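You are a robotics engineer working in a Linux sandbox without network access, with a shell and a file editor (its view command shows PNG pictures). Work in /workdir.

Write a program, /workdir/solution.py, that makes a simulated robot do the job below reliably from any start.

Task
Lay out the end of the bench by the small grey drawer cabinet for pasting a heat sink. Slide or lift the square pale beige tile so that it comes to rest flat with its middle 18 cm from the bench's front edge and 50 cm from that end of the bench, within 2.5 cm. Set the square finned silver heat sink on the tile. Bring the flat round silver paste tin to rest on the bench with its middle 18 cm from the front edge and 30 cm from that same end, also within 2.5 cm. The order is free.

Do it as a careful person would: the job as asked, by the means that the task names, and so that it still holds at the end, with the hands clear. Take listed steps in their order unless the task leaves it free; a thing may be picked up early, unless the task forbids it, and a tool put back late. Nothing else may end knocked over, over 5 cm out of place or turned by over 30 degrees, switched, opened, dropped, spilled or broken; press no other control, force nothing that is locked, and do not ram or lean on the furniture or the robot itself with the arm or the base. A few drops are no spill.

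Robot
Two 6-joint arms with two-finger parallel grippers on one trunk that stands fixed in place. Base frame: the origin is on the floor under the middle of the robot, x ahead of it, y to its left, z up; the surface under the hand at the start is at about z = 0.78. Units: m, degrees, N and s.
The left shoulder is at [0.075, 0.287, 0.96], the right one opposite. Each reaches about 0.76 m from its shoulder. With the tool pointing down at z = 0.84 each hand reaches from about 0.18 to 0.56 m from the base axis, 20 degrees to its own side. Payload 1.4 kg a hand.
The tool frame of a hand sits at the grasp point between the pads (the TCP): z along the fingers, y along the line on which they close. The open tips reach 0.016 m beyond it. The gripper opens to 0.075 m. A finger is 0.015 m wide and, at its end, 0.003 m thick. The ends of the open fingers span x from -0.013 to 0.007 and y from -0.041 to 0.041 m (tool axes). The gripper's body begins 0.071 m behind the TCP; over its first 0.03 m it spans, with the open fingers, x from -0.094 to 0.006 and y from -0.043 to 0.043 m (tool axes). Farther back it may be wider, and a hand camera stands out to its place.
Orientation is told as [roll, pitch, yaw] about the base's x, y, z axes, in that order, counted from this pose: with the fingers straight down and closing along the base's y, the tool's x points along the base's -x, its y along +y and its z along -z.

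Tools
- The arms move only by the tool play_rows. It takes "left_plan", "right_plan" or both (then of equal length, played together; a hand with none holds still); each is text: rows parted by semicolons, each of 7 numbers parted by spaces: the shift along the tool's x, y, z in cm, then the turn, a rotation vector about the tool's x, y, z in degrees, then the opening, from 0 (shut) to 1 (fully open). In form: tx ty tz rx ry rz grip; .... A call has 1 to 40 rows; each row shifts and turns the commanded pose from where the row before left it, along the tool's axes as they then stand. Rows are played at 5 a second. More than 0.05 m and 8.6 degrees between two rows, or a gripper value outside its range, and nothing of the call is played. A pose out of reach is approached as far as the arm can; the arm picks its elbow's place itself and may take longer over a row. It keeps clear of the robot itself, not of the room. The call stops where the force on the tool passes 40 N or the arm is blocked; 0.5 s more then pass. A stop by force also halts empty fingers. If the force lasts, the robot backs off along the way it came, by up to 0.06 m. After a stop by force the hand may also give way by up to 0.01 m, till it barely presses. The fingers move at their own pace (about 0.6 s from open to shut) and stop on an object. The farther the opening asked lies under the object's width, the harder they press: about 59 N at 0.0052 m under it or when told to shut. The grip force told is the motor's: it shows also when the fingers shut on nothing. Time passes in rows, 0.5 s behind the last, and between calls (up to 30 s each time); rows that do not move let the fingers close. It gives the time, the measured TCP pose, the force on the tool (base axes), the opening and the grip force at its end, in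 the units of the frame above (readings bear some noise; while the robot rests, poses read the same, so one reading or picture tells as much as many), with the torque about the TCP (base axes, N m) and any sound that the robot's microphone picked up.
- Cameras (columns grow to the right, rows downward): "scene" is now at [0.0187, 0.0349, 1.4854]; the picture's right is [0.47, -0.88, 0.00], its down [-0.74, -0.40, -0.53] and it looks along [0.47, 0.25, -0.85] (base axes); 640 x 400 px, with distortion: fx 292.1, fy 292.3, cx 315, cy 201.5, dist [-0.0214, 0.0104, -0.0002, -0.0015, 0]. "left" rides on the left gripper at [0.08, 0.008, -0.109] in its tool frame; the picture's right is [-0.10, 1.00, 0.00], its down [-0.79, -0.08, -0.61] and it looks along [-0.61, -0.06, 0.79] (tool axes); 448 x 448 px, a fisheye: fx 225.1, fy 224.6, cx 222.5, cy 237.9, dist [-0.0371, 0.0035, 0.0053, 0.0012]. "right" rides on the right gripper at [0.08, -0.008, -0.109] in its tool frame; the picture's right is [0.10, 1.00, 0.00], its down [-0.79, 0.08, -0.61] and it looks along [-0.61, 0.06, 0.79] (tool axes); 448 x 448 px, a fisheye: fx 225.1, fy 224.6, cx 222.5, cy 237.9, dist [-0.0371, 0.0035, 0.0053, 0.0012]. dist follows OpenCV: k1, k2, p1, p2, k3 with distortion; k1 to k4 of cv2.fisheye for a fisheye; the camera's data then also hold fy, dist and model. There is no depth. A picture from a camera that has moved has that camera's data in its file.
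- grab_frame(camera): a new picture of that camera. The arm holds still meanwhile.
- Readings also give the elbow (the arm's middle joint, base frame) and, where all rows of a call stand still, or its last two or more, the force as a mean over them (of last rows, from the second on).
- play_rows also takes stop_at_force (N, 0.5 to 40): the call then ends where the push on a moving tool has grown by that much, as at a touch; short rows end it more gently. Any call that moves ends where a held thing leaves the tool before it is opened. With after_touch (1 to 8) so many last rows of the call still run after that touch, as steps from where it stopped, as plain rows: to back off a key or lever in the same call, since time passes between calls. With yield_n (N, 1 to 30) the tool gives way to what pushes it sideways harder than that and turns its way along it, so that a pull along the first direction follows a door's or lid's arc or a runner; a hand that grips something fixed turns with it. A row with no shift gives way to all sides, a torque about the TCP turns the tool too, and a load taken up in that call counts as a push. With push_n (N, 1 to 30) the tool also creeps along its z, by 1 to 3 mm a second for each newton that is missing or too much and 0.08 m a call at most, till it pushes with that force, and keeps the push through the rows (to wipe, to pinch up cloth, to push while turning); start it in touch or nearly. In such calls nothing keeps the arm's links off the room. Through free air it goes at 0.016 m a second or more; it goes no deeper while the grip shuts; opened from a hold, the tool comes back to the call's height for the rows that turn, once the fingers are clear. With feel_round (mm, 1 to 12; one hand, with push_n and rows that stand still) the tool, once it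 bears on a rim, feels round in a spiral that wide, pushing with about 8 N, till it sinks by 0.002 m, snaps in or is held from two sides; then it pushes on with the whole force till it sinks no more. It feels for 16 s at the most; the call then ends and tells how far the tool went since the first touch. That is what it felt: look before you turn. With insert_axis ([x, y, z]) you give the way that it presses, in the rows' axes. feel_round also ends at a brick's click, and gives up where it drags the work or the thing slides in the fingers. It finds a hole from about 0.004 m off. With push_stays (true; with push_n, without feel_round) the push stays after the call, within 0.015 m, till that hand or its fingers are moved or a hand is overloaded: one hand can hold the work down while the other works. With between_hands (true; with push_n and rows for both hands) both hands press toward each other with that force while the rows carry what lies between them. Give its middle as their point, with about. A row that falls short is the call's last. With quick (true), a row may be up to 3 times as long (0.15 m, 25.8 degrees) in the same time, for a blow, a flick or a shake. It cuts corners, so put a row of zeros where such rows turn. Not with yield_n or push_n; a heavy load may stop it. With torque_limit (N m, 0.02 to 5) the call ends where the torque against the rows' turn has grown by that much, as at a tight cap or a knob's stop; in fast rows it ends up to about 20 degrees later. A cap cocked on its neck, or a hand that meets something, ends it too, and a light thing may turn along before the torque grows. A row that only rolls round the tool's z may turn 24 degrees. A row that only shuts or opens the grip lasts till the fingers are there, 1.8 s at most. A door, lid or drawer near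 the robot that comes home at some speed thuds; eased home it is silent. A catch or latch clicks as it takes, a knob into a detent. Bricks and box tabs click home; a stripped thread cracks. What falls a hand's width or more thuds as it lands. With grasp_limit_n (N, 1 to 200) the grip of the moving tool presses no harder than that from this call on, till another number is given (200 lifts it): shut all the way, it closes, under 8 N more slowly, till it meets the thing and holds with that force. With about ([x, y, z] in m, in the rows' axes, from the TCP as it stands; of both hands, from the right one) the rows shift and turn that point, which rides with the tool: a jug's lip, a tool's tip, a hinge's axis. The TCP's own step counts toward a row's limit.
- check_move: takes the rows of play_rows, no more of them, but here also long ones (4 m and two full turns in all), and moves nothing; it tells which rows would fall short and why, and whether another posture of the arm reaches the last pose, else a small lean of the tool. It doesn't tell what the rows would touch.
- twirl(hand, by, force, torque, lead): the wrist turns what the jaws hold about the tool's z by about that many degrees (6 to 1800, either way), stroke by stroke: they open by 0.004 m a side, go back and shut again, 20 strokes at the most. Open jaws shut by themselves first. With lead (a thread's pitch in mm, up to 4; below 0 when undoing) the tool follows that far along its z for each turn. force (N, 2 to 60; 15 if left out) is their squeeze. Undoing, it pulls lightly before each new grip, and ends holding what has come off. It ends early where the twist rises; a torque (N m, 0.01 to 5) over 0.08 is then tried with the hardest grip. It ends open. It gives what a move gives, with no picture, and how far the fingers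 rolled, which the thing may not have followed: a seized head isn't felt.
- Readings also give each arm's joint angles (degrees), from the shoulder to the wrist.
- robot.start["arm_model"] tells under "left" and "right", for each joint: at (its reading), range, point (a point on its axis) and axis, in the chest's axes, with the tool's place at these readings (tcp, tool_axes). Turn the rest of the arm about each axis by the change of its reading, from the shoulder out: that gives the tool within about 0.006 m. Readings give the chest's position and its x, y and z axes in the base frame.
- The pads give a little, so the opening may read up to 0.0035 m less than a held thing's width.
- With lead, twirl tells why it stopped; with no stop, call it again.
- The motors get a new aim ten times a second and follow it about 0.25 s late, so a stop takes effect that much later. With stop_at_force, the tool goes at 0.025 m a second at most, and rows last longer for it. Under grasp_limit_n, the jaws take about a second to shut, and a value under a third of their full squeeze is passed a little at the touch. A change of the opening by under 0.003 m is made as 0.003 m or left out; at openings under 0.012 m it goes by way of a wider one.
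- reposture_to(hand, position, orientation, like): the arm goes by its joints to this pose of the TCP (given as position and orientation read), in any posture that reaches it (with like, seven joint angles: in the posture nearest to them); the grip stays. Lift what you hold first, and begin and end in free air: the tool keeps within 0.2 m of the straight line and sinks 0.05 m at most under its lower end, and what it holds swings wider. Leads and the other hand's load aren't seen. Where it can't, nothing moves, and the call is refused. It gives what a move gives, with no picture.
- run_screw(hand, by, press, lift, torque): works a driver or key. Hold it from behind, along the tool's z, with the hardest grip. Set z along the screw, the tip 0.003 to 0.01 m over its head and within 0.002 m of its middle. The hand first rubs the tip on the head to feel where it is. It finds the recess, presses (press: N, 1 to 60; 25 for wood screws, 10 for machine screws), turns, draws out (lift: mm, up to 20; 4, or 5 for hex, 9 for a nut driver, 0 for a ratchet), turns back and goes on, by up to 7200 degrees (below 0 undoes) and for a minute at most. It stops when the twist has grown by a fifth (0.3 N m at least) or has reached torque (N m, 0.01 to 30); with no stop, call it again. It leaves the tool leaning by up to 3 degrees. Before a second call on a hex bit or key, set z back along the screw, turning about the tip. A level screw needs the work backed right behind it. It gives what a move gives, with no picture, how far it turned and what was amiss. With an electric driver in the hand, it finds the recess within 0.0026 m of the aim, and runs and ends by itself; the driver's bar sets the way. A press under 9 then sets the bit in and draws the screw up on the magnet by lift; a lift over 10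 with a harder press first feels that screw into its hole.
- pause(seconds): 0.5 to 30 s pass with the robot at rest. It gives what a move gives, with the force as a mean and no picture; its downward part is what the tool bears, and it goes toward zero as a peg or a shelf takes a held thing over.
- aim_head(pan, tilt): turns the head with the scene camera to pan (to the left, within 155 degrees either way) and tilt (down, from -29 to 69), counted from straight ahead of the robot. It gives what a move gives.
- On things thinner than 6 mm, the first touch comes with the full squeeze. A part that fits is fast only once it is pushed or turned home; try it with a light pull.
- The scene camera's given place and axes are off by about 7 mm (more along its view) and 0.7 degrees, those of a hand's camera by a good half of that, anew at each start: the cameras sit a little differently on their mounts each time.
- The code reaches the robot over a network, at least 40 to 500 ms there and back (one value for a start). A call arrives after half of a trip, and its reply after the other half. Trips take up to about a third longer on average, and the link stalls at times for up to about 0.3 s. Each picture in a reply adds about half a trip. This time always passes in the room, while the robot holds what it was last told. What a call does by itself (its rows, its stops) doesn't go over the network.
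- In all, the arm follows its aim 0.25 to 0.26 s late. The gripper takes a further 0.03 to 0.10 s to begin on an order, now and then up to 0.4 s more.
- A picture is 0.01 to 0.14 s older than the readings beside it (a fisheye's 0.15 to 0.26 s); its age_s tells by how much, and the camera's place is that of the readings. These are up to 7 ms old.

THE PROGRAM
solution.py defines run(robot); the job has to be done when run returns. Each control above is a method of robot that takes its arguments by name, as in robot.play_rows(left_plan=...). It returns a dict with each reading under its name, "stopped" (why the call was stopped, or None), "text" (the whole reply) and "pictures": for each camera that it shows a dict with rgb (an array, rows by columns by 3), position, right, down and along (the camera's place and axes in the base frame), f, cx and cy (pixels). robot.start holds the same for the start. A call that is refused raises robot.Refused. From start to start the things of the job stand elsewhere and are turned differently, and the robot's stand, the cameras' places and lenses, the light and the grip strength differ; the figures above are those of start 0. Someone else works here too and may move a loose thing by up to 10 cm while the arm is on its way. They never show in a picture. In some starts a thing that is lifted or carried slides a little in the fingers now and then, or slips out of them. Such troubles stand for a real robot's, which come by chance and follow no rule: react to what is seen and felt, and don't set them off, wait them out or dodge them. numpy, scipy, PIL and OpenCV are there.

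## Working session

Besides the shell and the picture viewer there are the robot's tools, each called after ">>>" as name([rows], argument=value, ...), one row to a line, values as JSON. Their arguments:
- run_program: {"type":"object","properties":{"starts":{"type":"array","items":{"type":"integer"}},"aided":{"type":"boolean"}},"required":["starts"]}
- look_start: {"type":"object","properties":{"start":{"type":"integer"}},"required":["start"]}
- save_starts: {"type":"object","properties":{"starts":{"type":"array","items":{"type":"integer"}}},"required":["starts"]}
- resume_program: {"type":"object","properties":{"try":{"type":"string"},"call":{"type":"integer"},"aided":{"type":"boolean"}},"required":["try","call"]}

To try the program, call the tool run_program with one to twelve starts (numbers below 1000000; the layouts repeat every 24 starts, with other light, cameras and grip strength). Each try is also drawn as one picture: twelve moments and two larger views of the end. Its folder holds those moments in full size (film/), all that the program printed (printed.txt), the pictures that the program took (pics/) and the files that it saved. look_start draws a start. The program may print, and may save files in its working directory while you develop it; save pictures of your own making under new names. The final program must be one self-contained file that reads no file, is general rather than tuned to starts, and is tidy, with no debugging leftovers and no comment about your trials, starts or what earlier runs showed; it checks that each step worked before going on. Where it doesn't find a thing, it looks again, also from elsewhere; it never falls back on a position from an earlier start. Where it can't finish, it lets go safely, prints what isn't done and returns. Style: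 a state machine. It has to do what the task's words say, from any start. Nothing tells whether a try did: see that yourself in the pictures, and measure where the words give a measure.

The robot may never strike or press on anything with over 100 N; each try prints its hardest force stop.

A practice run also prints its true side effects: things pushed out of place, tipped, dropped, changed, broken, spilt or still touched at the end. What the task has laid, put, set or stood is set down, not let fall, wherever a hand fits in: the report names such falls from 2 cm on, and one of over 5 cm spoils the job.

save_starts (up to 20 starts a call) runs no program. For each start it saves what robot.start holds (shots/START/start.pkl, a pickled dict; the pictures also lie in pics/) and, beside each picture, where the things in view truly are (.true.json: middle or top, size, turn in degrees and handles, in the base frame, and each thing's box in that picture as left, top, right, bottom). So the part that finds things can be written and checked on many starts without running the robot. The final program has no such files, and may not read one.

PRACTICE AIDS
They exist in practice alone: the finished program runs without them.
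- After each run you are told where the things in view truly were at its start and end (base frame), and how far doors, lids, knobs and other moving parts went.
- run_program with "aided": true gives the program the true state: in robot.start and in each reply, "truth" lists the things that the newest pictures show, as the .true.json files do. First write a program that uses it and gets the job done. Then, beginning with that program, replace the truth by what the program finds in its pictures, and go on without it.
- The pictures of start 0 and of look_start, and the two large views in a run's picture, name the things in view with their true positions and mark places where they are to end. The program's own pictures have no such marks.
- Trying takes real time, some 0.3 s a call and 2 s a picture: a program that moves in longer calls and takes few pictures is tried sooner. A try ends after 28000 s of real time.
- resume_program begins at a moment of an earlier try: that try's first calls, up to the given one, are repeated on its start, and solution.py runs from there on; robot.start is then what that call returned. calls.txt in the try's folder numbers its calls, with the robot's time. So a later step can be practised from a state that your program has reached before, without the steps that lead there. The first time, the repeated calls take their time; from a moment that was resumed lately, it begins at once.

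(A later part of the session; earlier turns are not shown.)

View /workdir/v/m0.png

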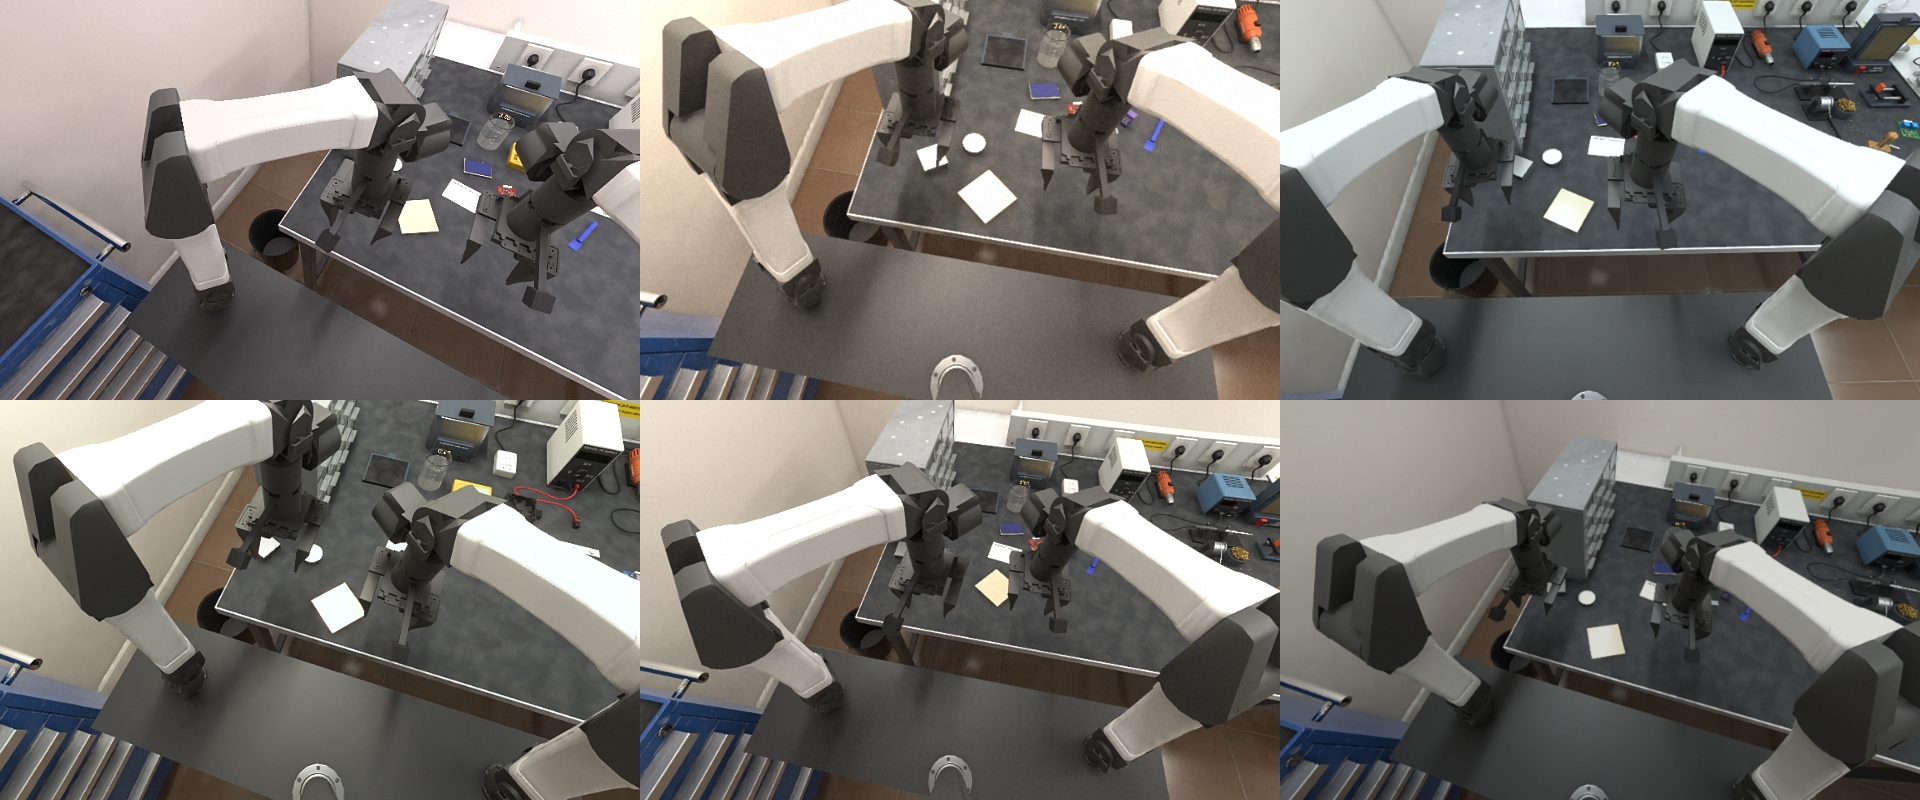

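View /workdir/v/m1.png

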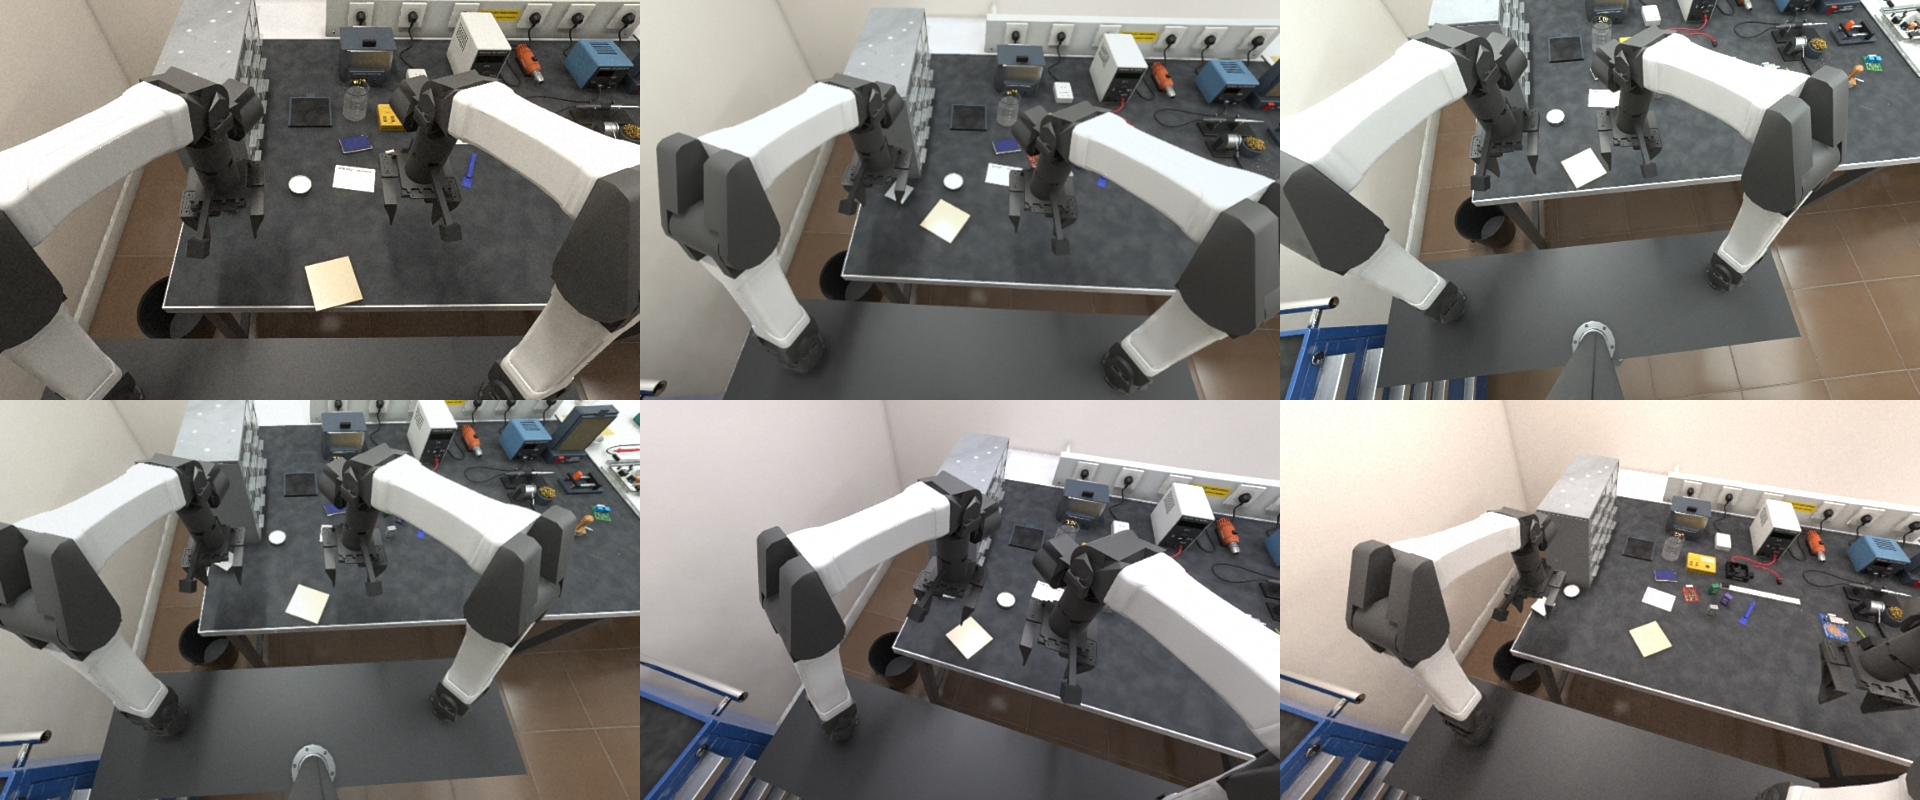

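```bash
cd /workdir; mkdir -p dev; cat > dev/base.py <<'E'
import numpy as np, cv2, pickle
from scipy.spatial.transform import Rotation as Rot
R0=np.diag([-1.,1.,-1.])
def rpy2R(o): return Rot.from_euler('xyz',o,degrees=True).as_matrix()@R0
def R2rpy(R): return Rot.from_matrix(R@R0).as_euler('xyz',degrees=True)
def tool(yaw,tilt,roll=0): return rpy2R([roll,-tilt,yaw])
def rows_between(p0,Ra,p1,Rb,grip,step=0.03,ang=7.0,n=None):
    rv=Rot.from_matrix(Ra.T@Rb).as_rotvec()
    if n is None: n=max(1,int(np.ceil(np.linalg.norm(p1-p0)/step)),int(np.ceil(np.degrees(np.linalg.norm(rv))/ang)))
    rows=[];R=Ra
    for i in range(n):
        t=R.T@(p1-p0)/n*100
        rows.append(list(t)+list(np.degrees(rv)/n)+[grip])
        R=R@Rot.from_rotvec(rv/n).as_matrix()
    return rows
def txt(rows): return '; '.join(' '.join('%.4f'%v for v in r) for r in rows)
class Bot:
    def __init__(s,robot):
        s.r=robot; s.last=robot.start; s.log=[]
        s.cmd={h:s.pose(h) for h in ('left','right')}
        s.grip={'left':1.,'right':1.}
    def pose(s,h): return np.array(s.last[h+'_position'],float),rpy2R(s.last[h+'_orientation'])
    def keep(s,tag,res):
        s.log.append((tag,res)); 
        if 'left_position' in res: s.last=res
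        return res
    def go(s,h,p,R,grip=None,step=0.03,tag='',n=None,extra=0,**kw):
        p=np.array(p,float)
        if grip is not None: s.grip[h]=grip
        rows=rows_between(*s.cmd[h],p,R,s.grip[h],step,n=n)+[[0]*6+[s.grip[h]]]*extra
        res=s.keep(tag,s.r.play_rows(**{h+'_plan':txt(rows)},**kw))
        s.cmd[h]=(p,R)
        q,Q=s.pose(h)
        print(tag,h,'t',res['time'],'cmd',np.round(p,4),'err mm',np.round((q-p)*1e3,1),'rot',np.round(Rot.from_matrix(Q@R.T).as_rotvec(degrees=True),1),'F',res[h+'_wrist_force'],'op',res[h+'_opening'],res['stopped'],list(res.get('pictures',{})))
        return res
    def save(s): pickle.dump((s.r.start,s.log),open('log.pkl','wb'))
E
cat > dev/e1.py <<'E'
def run(robot):
    b=Bot(robot)
    r=b.go('left',[0.25,0.38,1.0],tool(0,0),tag='parkL'); print(r['text']); print(r.keys())
    b.go('right',[0.25,-0.40,1.0],tool(0,0),tag='parkR')
    r=b.keep('head',robot.aim_head(pan=5,tilt=60)); print(r['text'])
    r=b.keep('scene',robot.grab_frame(camera='scene')); print(r['text'], r.keys())
    for i in range(3): b.go('left',*b.cmd['left'],tag='still')
    b.go('left',[0.33,0.2,0.92],tool(-10,25),tag='l1')
    for i in range(2): b.go('left',*b.cmd['left'],tag='still')
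    b.go('left',[0.45,0.19,0.87],tool(-10,25),tag='l2')
    b.keep('scene',robot.grab_frame(camera='scene'))
    b.keep('left',robot.grab_frame(camera='left'))
    for i in range(4): b.go('left',b.cmd['left'][0]+[0,-0.002,0],b.cmd['left'][1],tag='small y')
    for i in range(4): b.go('left',b.cmd['left'][0]+[0,0.002,0],b.cmd['left'][1],tag='small y')
    for i in range(4): b.go('left',b.cmd['left'][0]+[0,0,0.002],b.cmd['left'][1],tag='small z')
    for i in range(4): b.go('left',b.cmd['left'][0]+[0,0,-0.002],b.cmd['left'][1],tag='small z')
    print(robot.check_move(left_plan='0 0 5 0 0 0 1; 0 0 30 0 0 0 1'))
    b.go('left',[0.38,0.12,0.90],tool(0,0),tag='l3')
    b.go('right',[0.38,-0.2,1.0],tool(80,0),tag='r3')
    b.go('right',[0.38,-0.16,0.97],tool(85,25),tag='r4')
    b.keep('right',robot.grab_frame(camera='right'))
    b.keep('scene',robot.grab_frame(camera='scene'))
    b.save()
E
cat dev/base.py dev/e1.py > solution.py
```

```text
(no output)
```

>>> run_program(starts=[0], aided=true)

```text
start 0: the program ran to its end; ended at 42 s after 35 calls; force stops 0; side effects: none; picture: runs/004_start0/film.png
truly, at the start (base frame, m): ceramic tile middle [0.49, -0.008, 0.784], turned -57.0 degrees; repair bench middle [0.934, -1.06, 0.39], turned 180.0 degrees; spare heat sink middle [0.527, 0.193, 0.791], turned 118.0 degrees; thermal paste tin middle [0.622, 0.111, 0.789], turned 130.0 degrees; job card middle [0.625, -0.11, 0.78], turned -99.0 degrees; grey block battery middle [0.605, -0.288, 0.803], turned -172.0 degrees; top left small parts cabinet drawer middle [0.655, 0.22, 1.028], slid to 0.0 (shut 0.0, open 0.125); second left small parts cabinet drawer middle [0.655, 0.22, 0.955], slid to 0.0 (shut 0.0, open 0.125)
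truly, at the end (base frame, m): ceramic tile middle [0.49, -0.008, 0.784], turned -57.0 degrees; repair bench middle [0.934, -1.06, 0.39], turned 180.0 degrees; spare heat sink middle [0.527, 0.193, 0.791], turned 118.0 degrees; thermal paste tin middle [0.622, 0.111, 0.789], turned 130.0 degrees; spare capacitor middle [0.66, 0.181, 0.872], turned 171.0 degrees; third left small parts cabinet drawer middle [0.655, 0.22, 0.882], slid to 0.0 (shut 0.0, open 0.125); second left small parts cabinet drawer middle [0.655, 0.22, 0.955], slid to 0.0 (shut 0.0, open 0.125); bottom left small parts cabinet drawer middle [0.655, 0.22, 0.809], slid to 0.0 (shut 0.0, open 0.125); grey block battery middle [0.605, -0.288, 0.803], turned -172.0 degrees; job card middle [0.625, -0.11, 0.78], turned -99.0 degrees; top left small parts cabinet drawer middle [0.655, 0.22, 1.028], slid to 0.0 (shut 0.0, open 0.125); button board middle [0.68, -0.22, 0.786], turned -163.0 degrees; purple block battery middle [0.668, -0.338, 0.803], turned 142.0 degrees; third second small parts cabinet drawer middle [0.752, 0.22, 0.882], slid to 0.0 (shut 0.0, open 0.125); second second small parts cabinet drawer middle [0.752, 0.22, 0.955], slid to 0.0 (shut 0.0, open 0.125); green block battery middle [0.705, -0.295, 0.803], turned -155.0 degrees
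truly, parts that move: top left small parts cabinet drawer slides from 0 (shut) to 125 (open) mm: 0 at the start, 0 to 0 on the way, 0 at the end; second left small parts cabinet drawer slides from 0 (shut) to 125 (open) mm: 0 at the start, 0 to 0 on the way, 0 at the end; third left small parts cabinet drawer slides from 0 (shut) to 125 (open) mm: 0 at the start, 0 to 0 on the way, 0 at the end; bottom left small parts cabinet drawer slides from 0 (shut) to 125 (open) mm: 0 at the start, 0 to 0 on the way, 0 at the end; second second small parts cabinet drawer slides from 0 (shut) to 125 (open) mm: 0 at the start, 0 to 0 on the way, 0 at the end; third second small parts cabinet drawer slides from 0 (shut) to 125 (open) mm: 0 at the start, 0 to 0 on the way, 0 at the end; top second small parts cabinet drawer slides from 0 (shut) to 125 (open) mm: 0 at the start, 0 to 0 on the way, 0 at the end; bottom second small parts cabinet drawer slides from 0 (shut) to 125 (open) mm: 0 at the start, 0 to 0 on the way, 0 at the end
e': [0.655, 0.22, 0.809], 'handles': [[0.655, 0.137, 0.824]], 'moves': 'slides', 'axis': [0.0, -1.0, 0.0], 'now': 0.0, 'shut_open': [0.0, 0.125]}, {'name': 'second left small parts cabinet drawer', 'centre': [0.655, 0.22, 0.955], 'handles': [[0.655, 0.137, 0.97]], 'moves': 'slides', 'axis': [0.0, -1.0, 0.0], 'now': 0.0, 'shut_open': [0.0, 0.125]}, {'name': 'top left small parts cabinet drawer', 'centre': [0.655, 0.22, 1.028], 'handles': [[0.655, 0.137, 1.043]], 'moves': 'slides', 'axis': [0.0, -1.0, 0.0], 'now': 0.0, 'shut_open': [0.0, 0.125]}, {'name': 'third second small parts cabinet drawer', 'centre': [0.752, 0.22, 0.882], 'handles': [[0.752, 0.137, 0.897]], 'moves': 'slides', 'axis': [0.0, -1.0, 0.0], 'now': 0.0, 'shut_open': [0.0, 0.125]}, {'name':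 'bottom second small parts cabinet drawer', 'centre': [0.752, 0.22, 0.809], 'handles': [[0.752, 0.137, 0.824]], 'moves': 'slides', 'axis': [0.0, -1.0, 0.0], 'now': 0.0, 'shut_open': [0.0, 0.125]}, {'name': 'second second small parts cabinet drawer', 'centre': [0.752, 0.22, 0.955], 'handles': [[0.752, 0.137, 0.97]], 'moves': 'slides', 'axis': [0.0, -1.0, 0.0], 'now': 0.0, 'shut_open': [0.0, 0.125]}, {'name': 'top second small parts cabinet drawer', 'centre': [0.752, 0.22, 1.028], 'handles': [[0.752, 0.137, 1.043]], 'moves': 'slides', 'axis': [0.0, -1.0, 0.0], 'now': 0.0, 'shut_open': [0.0, 0.125]}, {'name': 'job card', 'centre': [0.625, -0.11, 0.78], 'size': [0.105, 0.074, 0.001], 'yaw': -99.0, 'tilt': 0, 'foot_top_z': [0.78, 0.781]}, {'name': 'third third small parts cabinet drawer', 'centre': [0.849, 0.22, 0.882], 'handles': [[0.849, 0.137, 0.897]], 'moves': 'slides', 'axis': [0.0, -1.0, 0.0], 'now': 0.0, 'shut_open': [0.0, 0.125]}, {'name': 'bottom third small parts cabinet drawer', 'centre': [0.849, 0.22, 0.809], 'handles': [[0.849, 0.137, 0.824]], 'moves': 'slides', 'axis': [0.0, -1.0, 0.0], 'now': 0.0, 'shut_open': [0.0, 0.125]}, {'name': 'second third small parts cabinet drawer', 'centre': [0.849, 0.22, 0.955], 'handles': [[0.849, 0.137, 0.97]], 'moves': 'slides', 'axis': [0.0, -1.0, 0.0], 'now': 0.0, 'shut_open': [0.0, 0.125]}], 'pictures': {}}
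l3 left t 35.7 cmd [0.38 0.12 0.9 ] err mm [-1.2  2.2  2.1] rot [ 0.3 -0.4 -0.1] F [-6.6, 4.4, -1.8] op 0.075 None []
r3 right t 39.1 cmd [ 0.38 -0.2   1.  ] err mm [-1.7 -0.1  0.2] rot [ 0.1 -0.1 -0.2] F [-6.6, -4.0, -4.6] op 0.075 None []
r4 right t 40.7 cmd [ 0.38 -0.16  0.97] err mm [ 0.2  0.1 -2.2] rot [-0.5  0.7 -0. ] F [5.6, 1.2, 1.7] op 0.075 None []
```

```bash
cd /workdir; ls runs/004_start0 runs/004_start0/pics; cut -c1-260 runs/004_start0/printed.txt | head -120; cat runs/004_start0/calls.txt | cut -c1-150 | head -8
```

```text
runs/004_start0:
calls.txt
film
film.png
log.pkl
pics
printed.txt
solution.py

runs/004_start0/pics:
000_left.json
000_left.png
000_right.json
000_right.png
000_scene.json
000_scene.png
005_scene.json
005_scene.png
014_scene.json
014_scene.png
015_left.json
015_left.png
040_right.json
040_right.png
041_scene.json
041_scene.png
parkL left t 2.7 cmd [0.25 0.38 1.  ] err mm [-3.2 -1.   0. ] rot [-0.   0.6  0.2] F [-2.0, -1.7, -2.2] op 0.075 None []
time: 2.7
left_position: [0.2468, 0.379, 1.0]
left_orientation: [0.0, 0.6, 0.2]
left_wrist_force: [-2.0, -1.7, -2.2]
left_wrist_torque: [0.06, 0.04, 0.08]
left_opening: 0.075
left_grip_force: 0.1
left_joint angles: [-18.8, -5.5, 0.0, 105.4, 80.7, 90.2, -18.6]
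left_elbow: [0.0549, 0.2979, 1.223]
right_position: [0.3045, -0.1334, 1.0091]
right_orientation: [0.4, 0.1, 0.2]
right_wrist_force: [0.4, -0.5, -0.1]
right_wrist_torque: [-0.02, 0.02, -0.02]
right_opening: 0.075
right_grip_force: 0.0
right_joint angles: [29.8, 13.7, 0.0, 82.6, 83.6, 89.6, 29.6]
right_elbow: [0.132, -0.2589, 1.216]
left joints allow a turn about the tool's z of: [100.0, -150.0]
chest position: [0.0, 0.0002, 0.96]
chest axes: [[1.0, 0.0, 0.0], [0.0, 1.0, 0.0], [0.0, 0.0, 1.0]]
head pan, tilt: [28.3, 57.7]
dict_keys(['stopped', 'text', 'time', 'left_position', 'left_orientation', 'left_wrist_force', 'left_wrist_torque', 'left_opening', 'left_grip_force', 'left_joint angles', 'left_elbow', 'right_position', 'right_orientation', 'right_wrist_force', 'right_wrist_t
parkR right t 5.5 cmd [ 0.25 -0.4   1.  ] err mm [-3.   0.9  1.1] rot [-0.4  0.4 -0.1] F [-2.3, 2.1, -0.4] op 0.075 None []
time: 7.1
left_position: [0.2471, 0.3792, 1.0001]
left_orientation: [0.0, 0.5, 0.2]
left_wrist_force: [-1.6, -0.5, -1.1]
left_wrist_torque: [0.03, 0.02, 0.02]
left_opening: 0.075
left_grip_force: 0.0
left_joint angles: [-18.8, -5.5, 0.0, 105.3, 80.7, 90.2, -18.6]
left_elbow: [0.0549, 0.2979, 1.223]
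right_position: [0.247, -0.399, 1.0012]
right_orientation: [-0.3, 0.4, -0.1]
right_wrist_force: [-1.9, 2.0, -0.6]
right_wrist_torque: [-0.04, 0.06, 0.02]
right_opening: 0.075
right_grip_force: 0.1
right_joint angles: [-22.9, -4.2, 0.0, 103.9, 80.5, 90.5, -22.8]
right_elbow: [0.06, -0.3, 1.2229]
chest position: [0.0, 0.0002, 0.96]
chest axes: [[1.0, 0.0, 0.0], [0.0, 1.0, 0.0], [0.0, 0.0, 1.0]]
head pan, tilt: [5.0, 59.9]
taken dict_keys(['stopped', 'text', 'taken', 'truth', 'pictures'])
still left t 8.6 cmd [0.25 0.38 1.  ] err mm [-2.8 -0.8  0.2] rot [-0.   0.5  0.2] F [-1.3, -0.9, -1.4] op 0.075 None []
still left t 9.6 cmd [0.25 0.38 1.  ] err mm [-2.8 -0.8  0.2] rot [-0.   0.5  0.2] F [-1.6, -0.4, -0.8] op 0.075 None []
still left t 10.6 cmd [0.25 0.38 1.  ] err mm [-2.8 -0.8  0.3] rot [-0.   0.5  0.2] F [-1.5, -1.1, -3.4] op 0.075 None []
l1 left t 13.0 cmd [0.33 0.2  0.92] err mm [ 0.4 -0.2  3.1] rot [-0.3 -0.5 -0.4] F [-2.6, 2.0, 0.6] op 0.075 None []
still left t 14.0 cmd [0.33 0.2  0.92] err mm [ 0.4 -0.2  2.6] rot [-0.2 -0.4 -0.4] F [0.6, 0.4, 1.6] op 0.075 None []
still left t 15.0 cmd [0.33 0.2  0.92] err mm [ 0.4 -0.2  2.5] rot [-0.2 -0.4 -0.4] F [-0.3, 0.7, 1.9] op 0.075 None []
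l2 left t 16.8 cmd [0.45 0.19 0.87] err mm [-3.6  0.2  0.8] rot [0.2 0.1 0.2] F [-7.8, 2.5, -0.8] op 0.075 None []
small y left t 18.7 cmd [0.45  0.188 0.87 ] err mm [-2.   0.2  1.3] rot [ 0.2 -0.1 -0. ] F [-5.8, 1.4, -0.8] op 0.075 None []
small y left t 19.7 cmd [0.45  0.186 0.87 ] err mm [-0.8  1.1  1.6] rot [ 0.1 -0.2 -0.1] F [-6.6, 2.7, -1.3] op 0.075 None []
small y left t 20.7 cmd [0.45  0.184 0.87 ] err mm [-1.3  1.4  1.6] rot [-0.  -0.2 -0.1] F [-2.7, 1.7, 0.0] op 0.075 None []
small y left t 21.7 cmd [0.45  0.182 0.87 ] err mm [-0.8  1.3  2. ] rot [-0.1 -0.3 -0.1] F [-1.8, 1.1, 1.2] op 0.075 None []
small y left t 22.7 cmd [0.45  0.184 0.87 ] err mm [-0.6  0.   1.9] rot [-0.1 -0.3 -0. ] F [-3.0, 1.1, 0.2] op 0.075 None []
small y left t 23.7 cmd [0.45  0.186 0.87 ] err mm [-0.4 -0.9  2.2] rot [-0.1 -0.3  0.1] F [0.7, -0.2, 0.4] op 0.075 None []
small y left t 24.7 cmd [0.45  0.188 0.87 ] err mm [ 0.2 -1.8  1.8] rot [-0.1 -0.3  0.2] F [-2.7, -0.3, 0.1] op 0.075 None []
small y left t 25.7 cmd [0.45 0.19 0.87] err mm [ 0.8 -1.3  1.9] rot [-0.1 -0.3  0.2] F [1.2, 0.2, 0.2] op 0.075 None []
small z left t 26.7 cmd [0.45  0.19  0.872] err mm [-0.1 -1.5  0.1] rot [ 0.1 -0.2  0.2] F [0.0, 0.1, -2.1] op 0.075 None []
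small z left t 27.7 cmd [0.45  0.19  0.874] err mm [-1.8 -0.8 -2.5] rot [0.1 0.3 0.2] F [-1.0, 0.5, -2.3] op 0.075 None []
small z left t 28.7 cmd [0.45  0.19  0.876] err mm [-3.2 -0.5 -4.8] rot [0.3 0.7 0.3] F [-4.6, 0.5, -2.1] op 0.075 None []
small z left t 29.8 cmd [0.45  0.19  0.878] err mm [-2.7 -0.5 -5.4] rot [0.3 0.7 0.3] F [-0.7, -0.3, -1.5] op 0.075 None []
small z left t 30.8 cmd [0.45  0.19  0.876] err mm [-2.7 -0.5 -3.5] rot [0.3 0.7 0.3] F [0.5, 0.0, -0.2] op 0.075 None []
small z left t 31.7 cmd [0.45  0.19  0.874] err mm [-1.8 -0.2 -1.3] rot [0.2 0.5 0.2] F [-0.7, -0.3, -0.2] op 0.075 None []
small z left t 32.8 cmd [0.45  0.19  0.872] err mm [-1.  -0.5  0.8] rot [0.1 0.3 0.2] F [1.0, -1.7, 0.6] op 0.075 None []
small z left t 33.8 cmd [0.45 0.19 0.87] err mm [ 0.6 -0.8  3. ] rot [ 0.1 -0.1  0.2] F [2.0, -1.8, 1.0] op 0.075 None []
{'stopped': None, 'text': 'every row is in reach', 'every row is in reach': '', 'truth': [{'name': 'ceramic tile', 'centre': [0.49, -0.008, 0.784], 'size': [0.1, 0.1, 0.008], 'yaw': -57.0, 'tilt': 0, 'foot_top_z': [0.78, 0.788]}, {'name': 'repair bench', 'cent
l3 left t 35.7 cmd [0.38 0.12 0.9 ] err mm [-1.2  2.2  2.1] rot [ 0.3 -0.4 -0.1] F [-6.6, 4.4, -1.8] op 0.075 None []
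r3 right t 39.1 cmd [ 0.38 -0.2   1.  ] err mm [-1.7 -0.1  0.2] rot [ 0.1 -0.1 -0.2] F [-6.6, -4.0, -4.6] op 0.075 None []
r4 right t 40.7 cmd [ 0.38 -0.16  0.97] err mm [ 0.2  0.1 -2.2] rot [-0.5  0.7 -0. ] F [5.6, 1.2, 1.7] op 0.075 None []
1 2.7 s play_rows
2 5.5 s play_rows
3 7.1 s aim_head
4 7.4 s grab_frame
5 8.6 s play_rows
6 9.6 s play_rows
7 10.6 s play_rows
8 13.0 s play_rows
```

```bash
cd /workdir; python3 - <<'E'
from PIL import Image
p='runs/004_start0/pics/'
a=Image.open(p+'005_scene.png').crop((120,0,520,330)).resize((1000,825),Image.BICUBIC)
b=Image.open(p+'015_left.png').resize((825,825),Image.BICUBIC)
M=Image.new('RGB',(1825,825));M.paste(a,(0,0));M.paste(b,(1000,0));M.save('v/a.png')
a=Image.open(p+'041_scene.png').crop((120,0,520,330)).resize((1000,825),Image.BICUBIC)
b=Image.open(p+'040_right.png').resize((825,825),Image.BICUBIC)
M=Image.new('RGB',(1825,825));M.paste(a,(0,0));M.paste(b,(1000,0));M.save('v/b.png')
E
```

```text
(no output)
```

View /workdir/v/a.png

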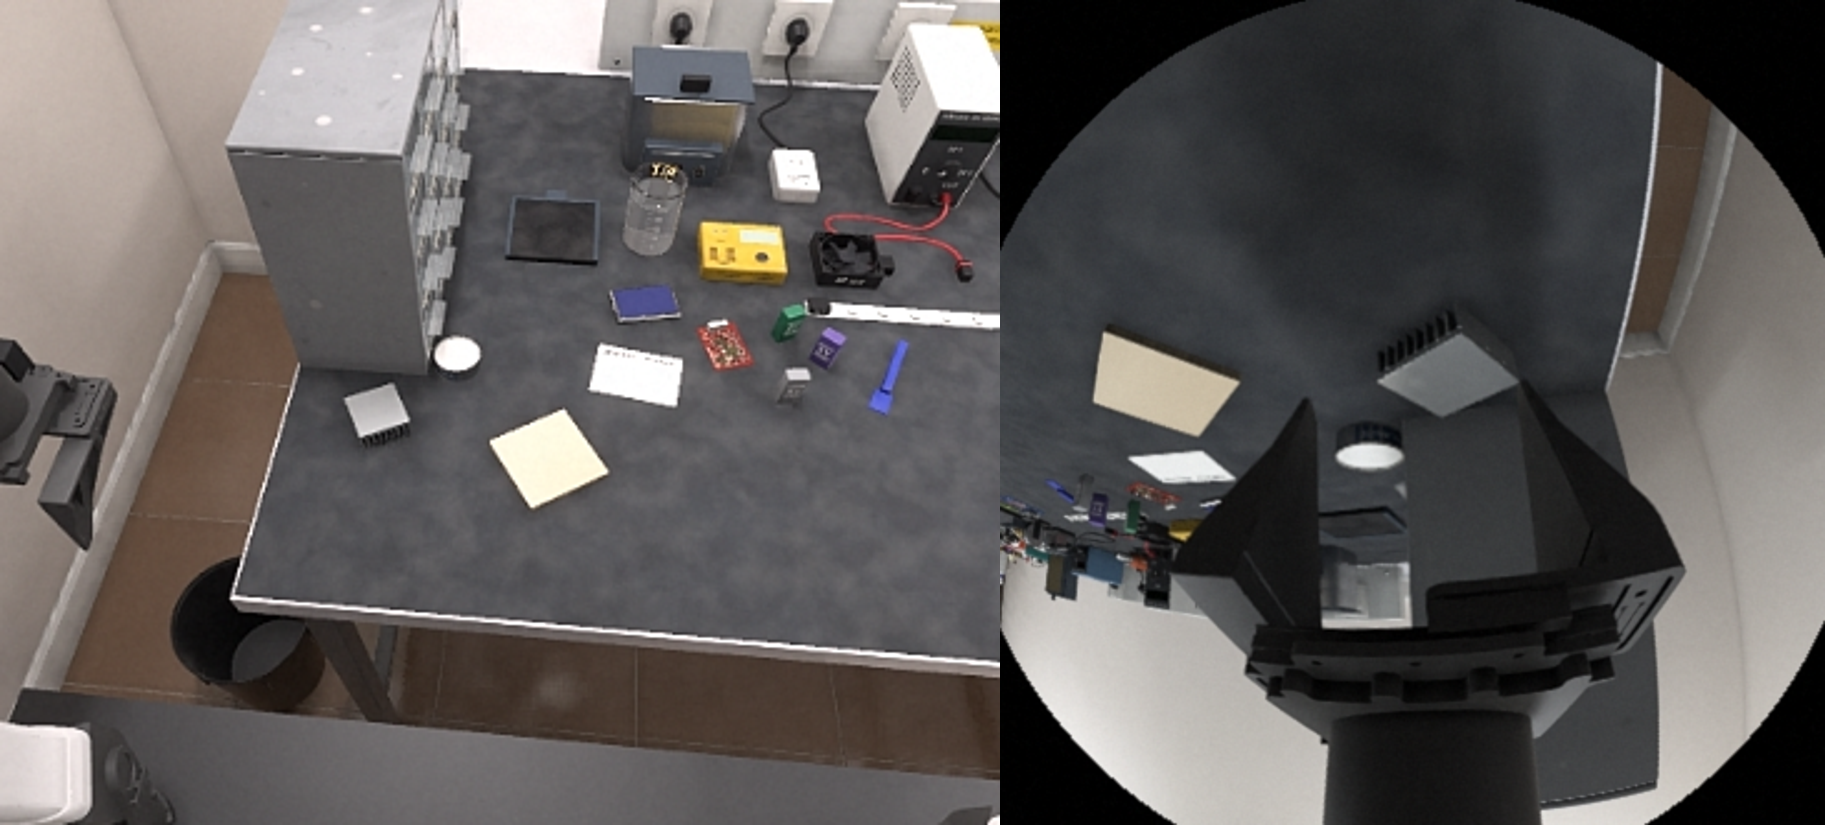

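View /workdir/v/b.png

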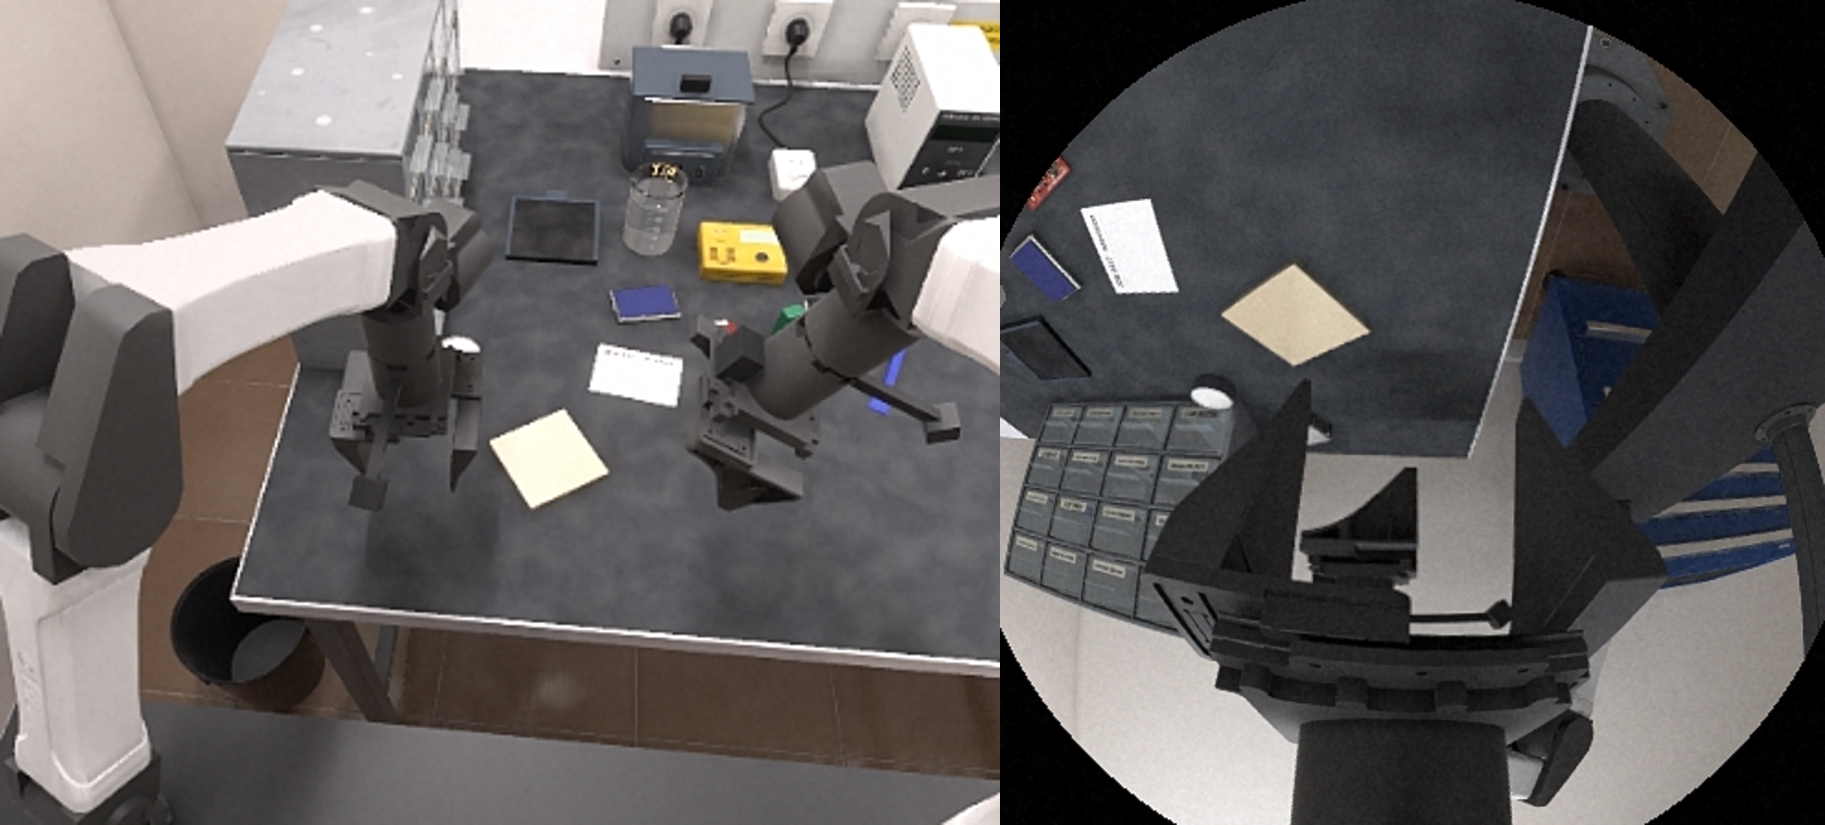

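```bash
cd /workdir; cat > dev/e2.py <<'E'
def run(robot):
    b=Bot(robot)
    def truth(tag=''):
        r=robot.grab_frame(camera='scene')
        T={t['name']:t for t in r['truth']}
        out={}
        for k,n in (('tile','ceramic tile'),('sink','spare heat sink'),('tin','thermal paste tin')):
            if n in T: out[k]=T[n]; print('   TRUTH',tag,k,T[n]['centre'],T[n]['yaw'],T[n]['tilt'])
        return out
    b.go('left',[0.25,0.38,1.0],tool(0,0),tag='parkL')
    b.go('right',[0.25,-0.40,1.0],tool(0,0),tag='parkR')
    robot.aim_head(pan=5,tilt=60)
    T=truth()
    def tip(p,R): return np.array(p)-R@np.array([0.002,0,0.016])
    def drag(h,name,R,top,to,R2,grip,depth):
        c=np.array(T[name]['centre'][:2])
        b.go(h,tip([*c,top+0.06],R),R,grip=grip,tag='above')
        b.go(h,tip([*c,top+0.012],R),R,tag='near')
        b.keep(h,robot.grab_frame(camera=h))
        for dz in np.arange(0.008,-depth-1e-6,-0.004):
            b.go(h,tip([*c,top+dz],R),R,tag='dz %.3f'%dz,extra=2)
        truth('pressed')
        for f in (0.25,0.5,1):
            q=c+(np.array(to)-c)*f
            b.go(h,tip([*q,top-depth],R),R,tag='drag',step=0.01,extra=2)
            print('   want',q); truth('drag')
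        b.keep(h,robot.grab_frame(camera=h))
        b.go(h,tip([*to,top+0.05],R),R,tag='up')
        truth('up')
    drag('right','tile',tool(30,25),0.788,[0.47,-0.19],None,0.3,0.012)
    b.go('right',[0.25,-0.40,1.0],tool(0,0),tag='parkR')
    T=truth()
    b.go('left',[0.40,0.08,0.92],tool(-15,38),tag='pre')
    Rt=Rot.from_euler('x',20,degrees=True).as_matrix()@tool(-10,38)
    drag('left','tin',Rt,0.798,[0.47,0.01],None,0.0,0.012)
    T.update(truth())
    drag('left','sink',tool(-5,38),0.803,[0.42,0.15],None,0.0,0.012)
    b.save()
E
cat dev/base.py dev/e2.py > solution.py
```

```text
(no output)
```

>>> run_program(starts=[0], aided=true)

```text
start 0: the program ran to its end; ended at 88 s after 65 calls; force stops 0; side effects: none; picture: runs/005_start0/film.png
truly, at the start (base frame, m): ceramic tile middle [0.49, -0.008, 0.784], turned -57.0 degrees; repair bench middle [0.934, -1.06, 0.39], turned 180.0 degrees; spare heat sink middle [0.527, 0.193, 0.791], turned 118.0 degrees; thermal paste tin middle [0.622, 0.111, 0.789], turned 130.0 degrees; job card middle [0.625, -0.11, 0.78], turned -99.0 degrees; grey block battery middle [0.605, -0.288, 0.803], turned -172.0 degrees; top left small parts cabinet drawer middle [0.655, 0.22, 1.028], slid to 0.0 (shut 0.0, open 0.125); second left small parts cabinet drawer middle [0.655, 0.22, 0.955], slid to 0.0 (shut 0.0, open 0.125)
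truly, at the end (base frame, m): ceramic tile middle [0.432, 0.069, 0.784], turned -59.0 degrees; repair bench middle [0.934, -1.06, 0.39], turned 180.0 degrees; spare heat sink middle [0.523, 0.191, 0.791], turned 118.0 degrees; thermal paste tin middle [0.617, 0.108, 0.789], turned 128.0 degrees; spare capacitor middle [0.66, 0.181, 0.872], turned 171.0 degrees; third left small parts cabinet drawer middle [0.655, 0.22, 0.882], slid to 0.0 (shut 0.0, open 0.125); bottom left small parts cabinet drawer middle [0.655, 0.22, 0.809], slid to 0.0 (shut 0.0, open 0.125); second left small parts cabinet drawer middle [0.655, 0.22, 0.955], slid to 0.0 (shut 0.0, open 0.125); top left small parts cabinet drawer middle [0.655, 0.22, 1.028], slid to 0.0 (shut 0.0, open 0.125); third second small parts cabinet drawer middle [0.752, 0.22, 0.882], slid to 0.0 (shut 0.0, open 0.125); job card middle [0.625, -0.11, 0.78], turned -99.0 degrees; bottom second small parts cabinet drawer middle [0.752, 0.22, 0.809], slid to 0.0 (shut 0.0, open 0.125); second second small parts cabinet drawer middle [0.752, 0.22, 0.955], slid to 0.0 (shut 0.0, open 0.125); top second small parts cabinet drawer middle [0.752, 0.22, 1.028], slid to 0.0 (shut 0.0, open 0.125); grey block battery middle [0.605, -0.288, 0.803], turned -172.0 degrees; ink pad middle [0.74, -0.12, 0.785], turned -167.0 degrees
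truly, parts that move: top left small parts cabinet drawer slides from 0 (shut) to 125 (open) mm: 0 at the start, 0 to 0 on the way, 0 at the end; second left small parts cabinet drawer slides from 0 (shut) to 125 (open) mm: 0 at the start, 0 to 0 on the way, 0 at the end; third left small parts cabinet drawer slides from 0 (shut) to 125 (open) mm: 0 at the start, 0 to 0 on the way, 0 at the end; bottom left small parts cabinet drawer slides from 0 (shut) to 125 (open) mm: 0 at the start, 0 to 0 on the way, 0 at the end; third second small parts cabinet drawer slides from 0 (shut) to 125 (open) mm: 0 at the start, 0 to 0 on the way, 0 at the end; bottom second small parts cabinet drawer slides from 0 (shut) to 125 (open) mm: 0 at the start, 0 to 0 on the way, 0 at the end; second second small parts cabinet drawer slides from 0 (shut) to 125 (open) mm: 0 at the start, 0 to 0 on the way, 0 at the end; test key slides from 0 (shut) to 2 (open) mm: -0 at the start, -0 to -0 on the way, -0 at the end
k [0.527, 0.193, 0.791] 118.0 0
   TRUTH up tin [0.617, 0.108, 0.789] 128.0 0
   TRUTH  tile [0.432, 0.069, 0.784] -59.0 0
   TRUTH  sink [0.527, 0.193, 0.791] 118.0 0
   TRUTH  tin [0.617, 0.108, 0.789] 128.0 0
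above left t 67.2 cmd [0.5188 0.1937 0.8768] err mm [-1.9  0.6 -3.7] rot [0.3 0.8 0.1] F [-1.1, 0.4, -1.1] op 0.0 None []
near left t 68.4 cmd [0.5188 0.1937 0.8288] err mm [1.6 1.6 7.3] rot [ 0.  -0.5  0.3] F [4.8, -2.3, 1.5] op 0.0 None []
dz 0.008 left t 70.3 cmd [0.5188 0.1937 0.8248] err mm [1.3 0.9 7.6] rot [ 0.  -0.5  0.2] F [0.0, 0.0, 2.9] op 0.0 None []
dz 0.004 left t 71.7 cmd [0.5188 0.1937 0.8208] err mm [0.9 0.6 5.9] rot [ 0.  -0.4  0.2] F [-1.6, 0.3, 2.2] op 0.0 None []
dz 0.000 left t 73.1 cmd [0.5188 0.1937 0.8168] err mm [1.7 0.1 6.9] rot [ 0.  -0.5  0.2] F [0.0, -0.5, 1.9] op 0.0 None []
dz -0.004 left t 74.5 cmd [0.5188 0.1937 0.8128] err mm [1.3 0.4 6.7] rot [ 0.  -0.5  0.2] F [-0.7, -1.0, 2.0] op 0.0 None []
dz -0.008 left t 75.9 cmd [0.5188 0.1937 0.8088] err mm [2.8 0.1 8. ] rot [-0.1 -0.8  0.1] F [0.6, -0.4, 2.3] op 0.0 None []
dz -0.012 left t 77.3 cmd [0.5188 0.1937 0.8048] err mm [ 4.  -0.5 11.8] rot [-0.2 -1.2  0.1] F [-0.7, 0.6, 3.8] op 0.0 None []
   TRUTH pressed tile [0.432, 0.069, 0.784] -59.0 0
   TRUTH pressed sink [0.527, 0.193, 0.791] 118.0 0
   TRUTH pressed tin [0.617, 0.108, 0.789] 128.0 0
drag left t 79.5 cmd [0.492  0.183  0.8048] err mm [15.8  1.4 11.5] rot [ 0.  -3.5  0.4] F [4.1, -0.5, 0.8] op 0.0 None []
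   want [0.50025 0.18225]
   TRUTH drag tile [0.432, 0.069, 0.784] -59.0 0
   TRUTH drag sink [0.525, 0.192, 0.791] 118.0 0
   TRUTH drag tin [0.617, 0.108, 0.789] 128.0 0
drag left t 81.8 cmd [0.4653 0.1722 0.8048] err mm [ 1.1  3.1 -3.3] rot [ 0.5 -0.1 -0.1] F [3.3, -0.3, -2.6] op 0.0 None []
   want [0.4735 0.1715]
   TRUTH drag tile [0.432, 0.069, 0.784] -59.0 0
   TRUTH drag sink [0.523, 0.191, 0.791] 118.0 0
   TRUTH drag tin [0.617, 0.108, 0.789] 128.0 0
drag left t 84.7 cmd [0.4118 0.1507 0.8048] err mm [-2.   1.9 -3. ] rot [ 0.5  0.9 -0.4] F [3.4, -2.0, -1.9] op 0.0 None []
   want [0.42 0.15]
   TRUTH drag tile [0.432, 0.069, 0.784] -59.0 0
   TRUTH drag sink [0.523, 0.191, 0.791] 118.0 0
   TRUTH drag tin [0.617, 0.108, 0.789] 128.0 0
up left t 87.1 cmd [0.4118 0.1507 0.8668] err mm [-3.9  2.9 -5.4] rot [ 0.4  0.8 -0.5] F [-0.3, 0.5, -1.6] op 0.0 None []
   TRUTH up tile [0.432, 0.069, 0.784] -59.0 0
   TRUTH up sink [0.523, 0.191, 0.791] 118.0 0
   TRUTH up tin [0.617, 0.108, 0.789] 128.0 0
```

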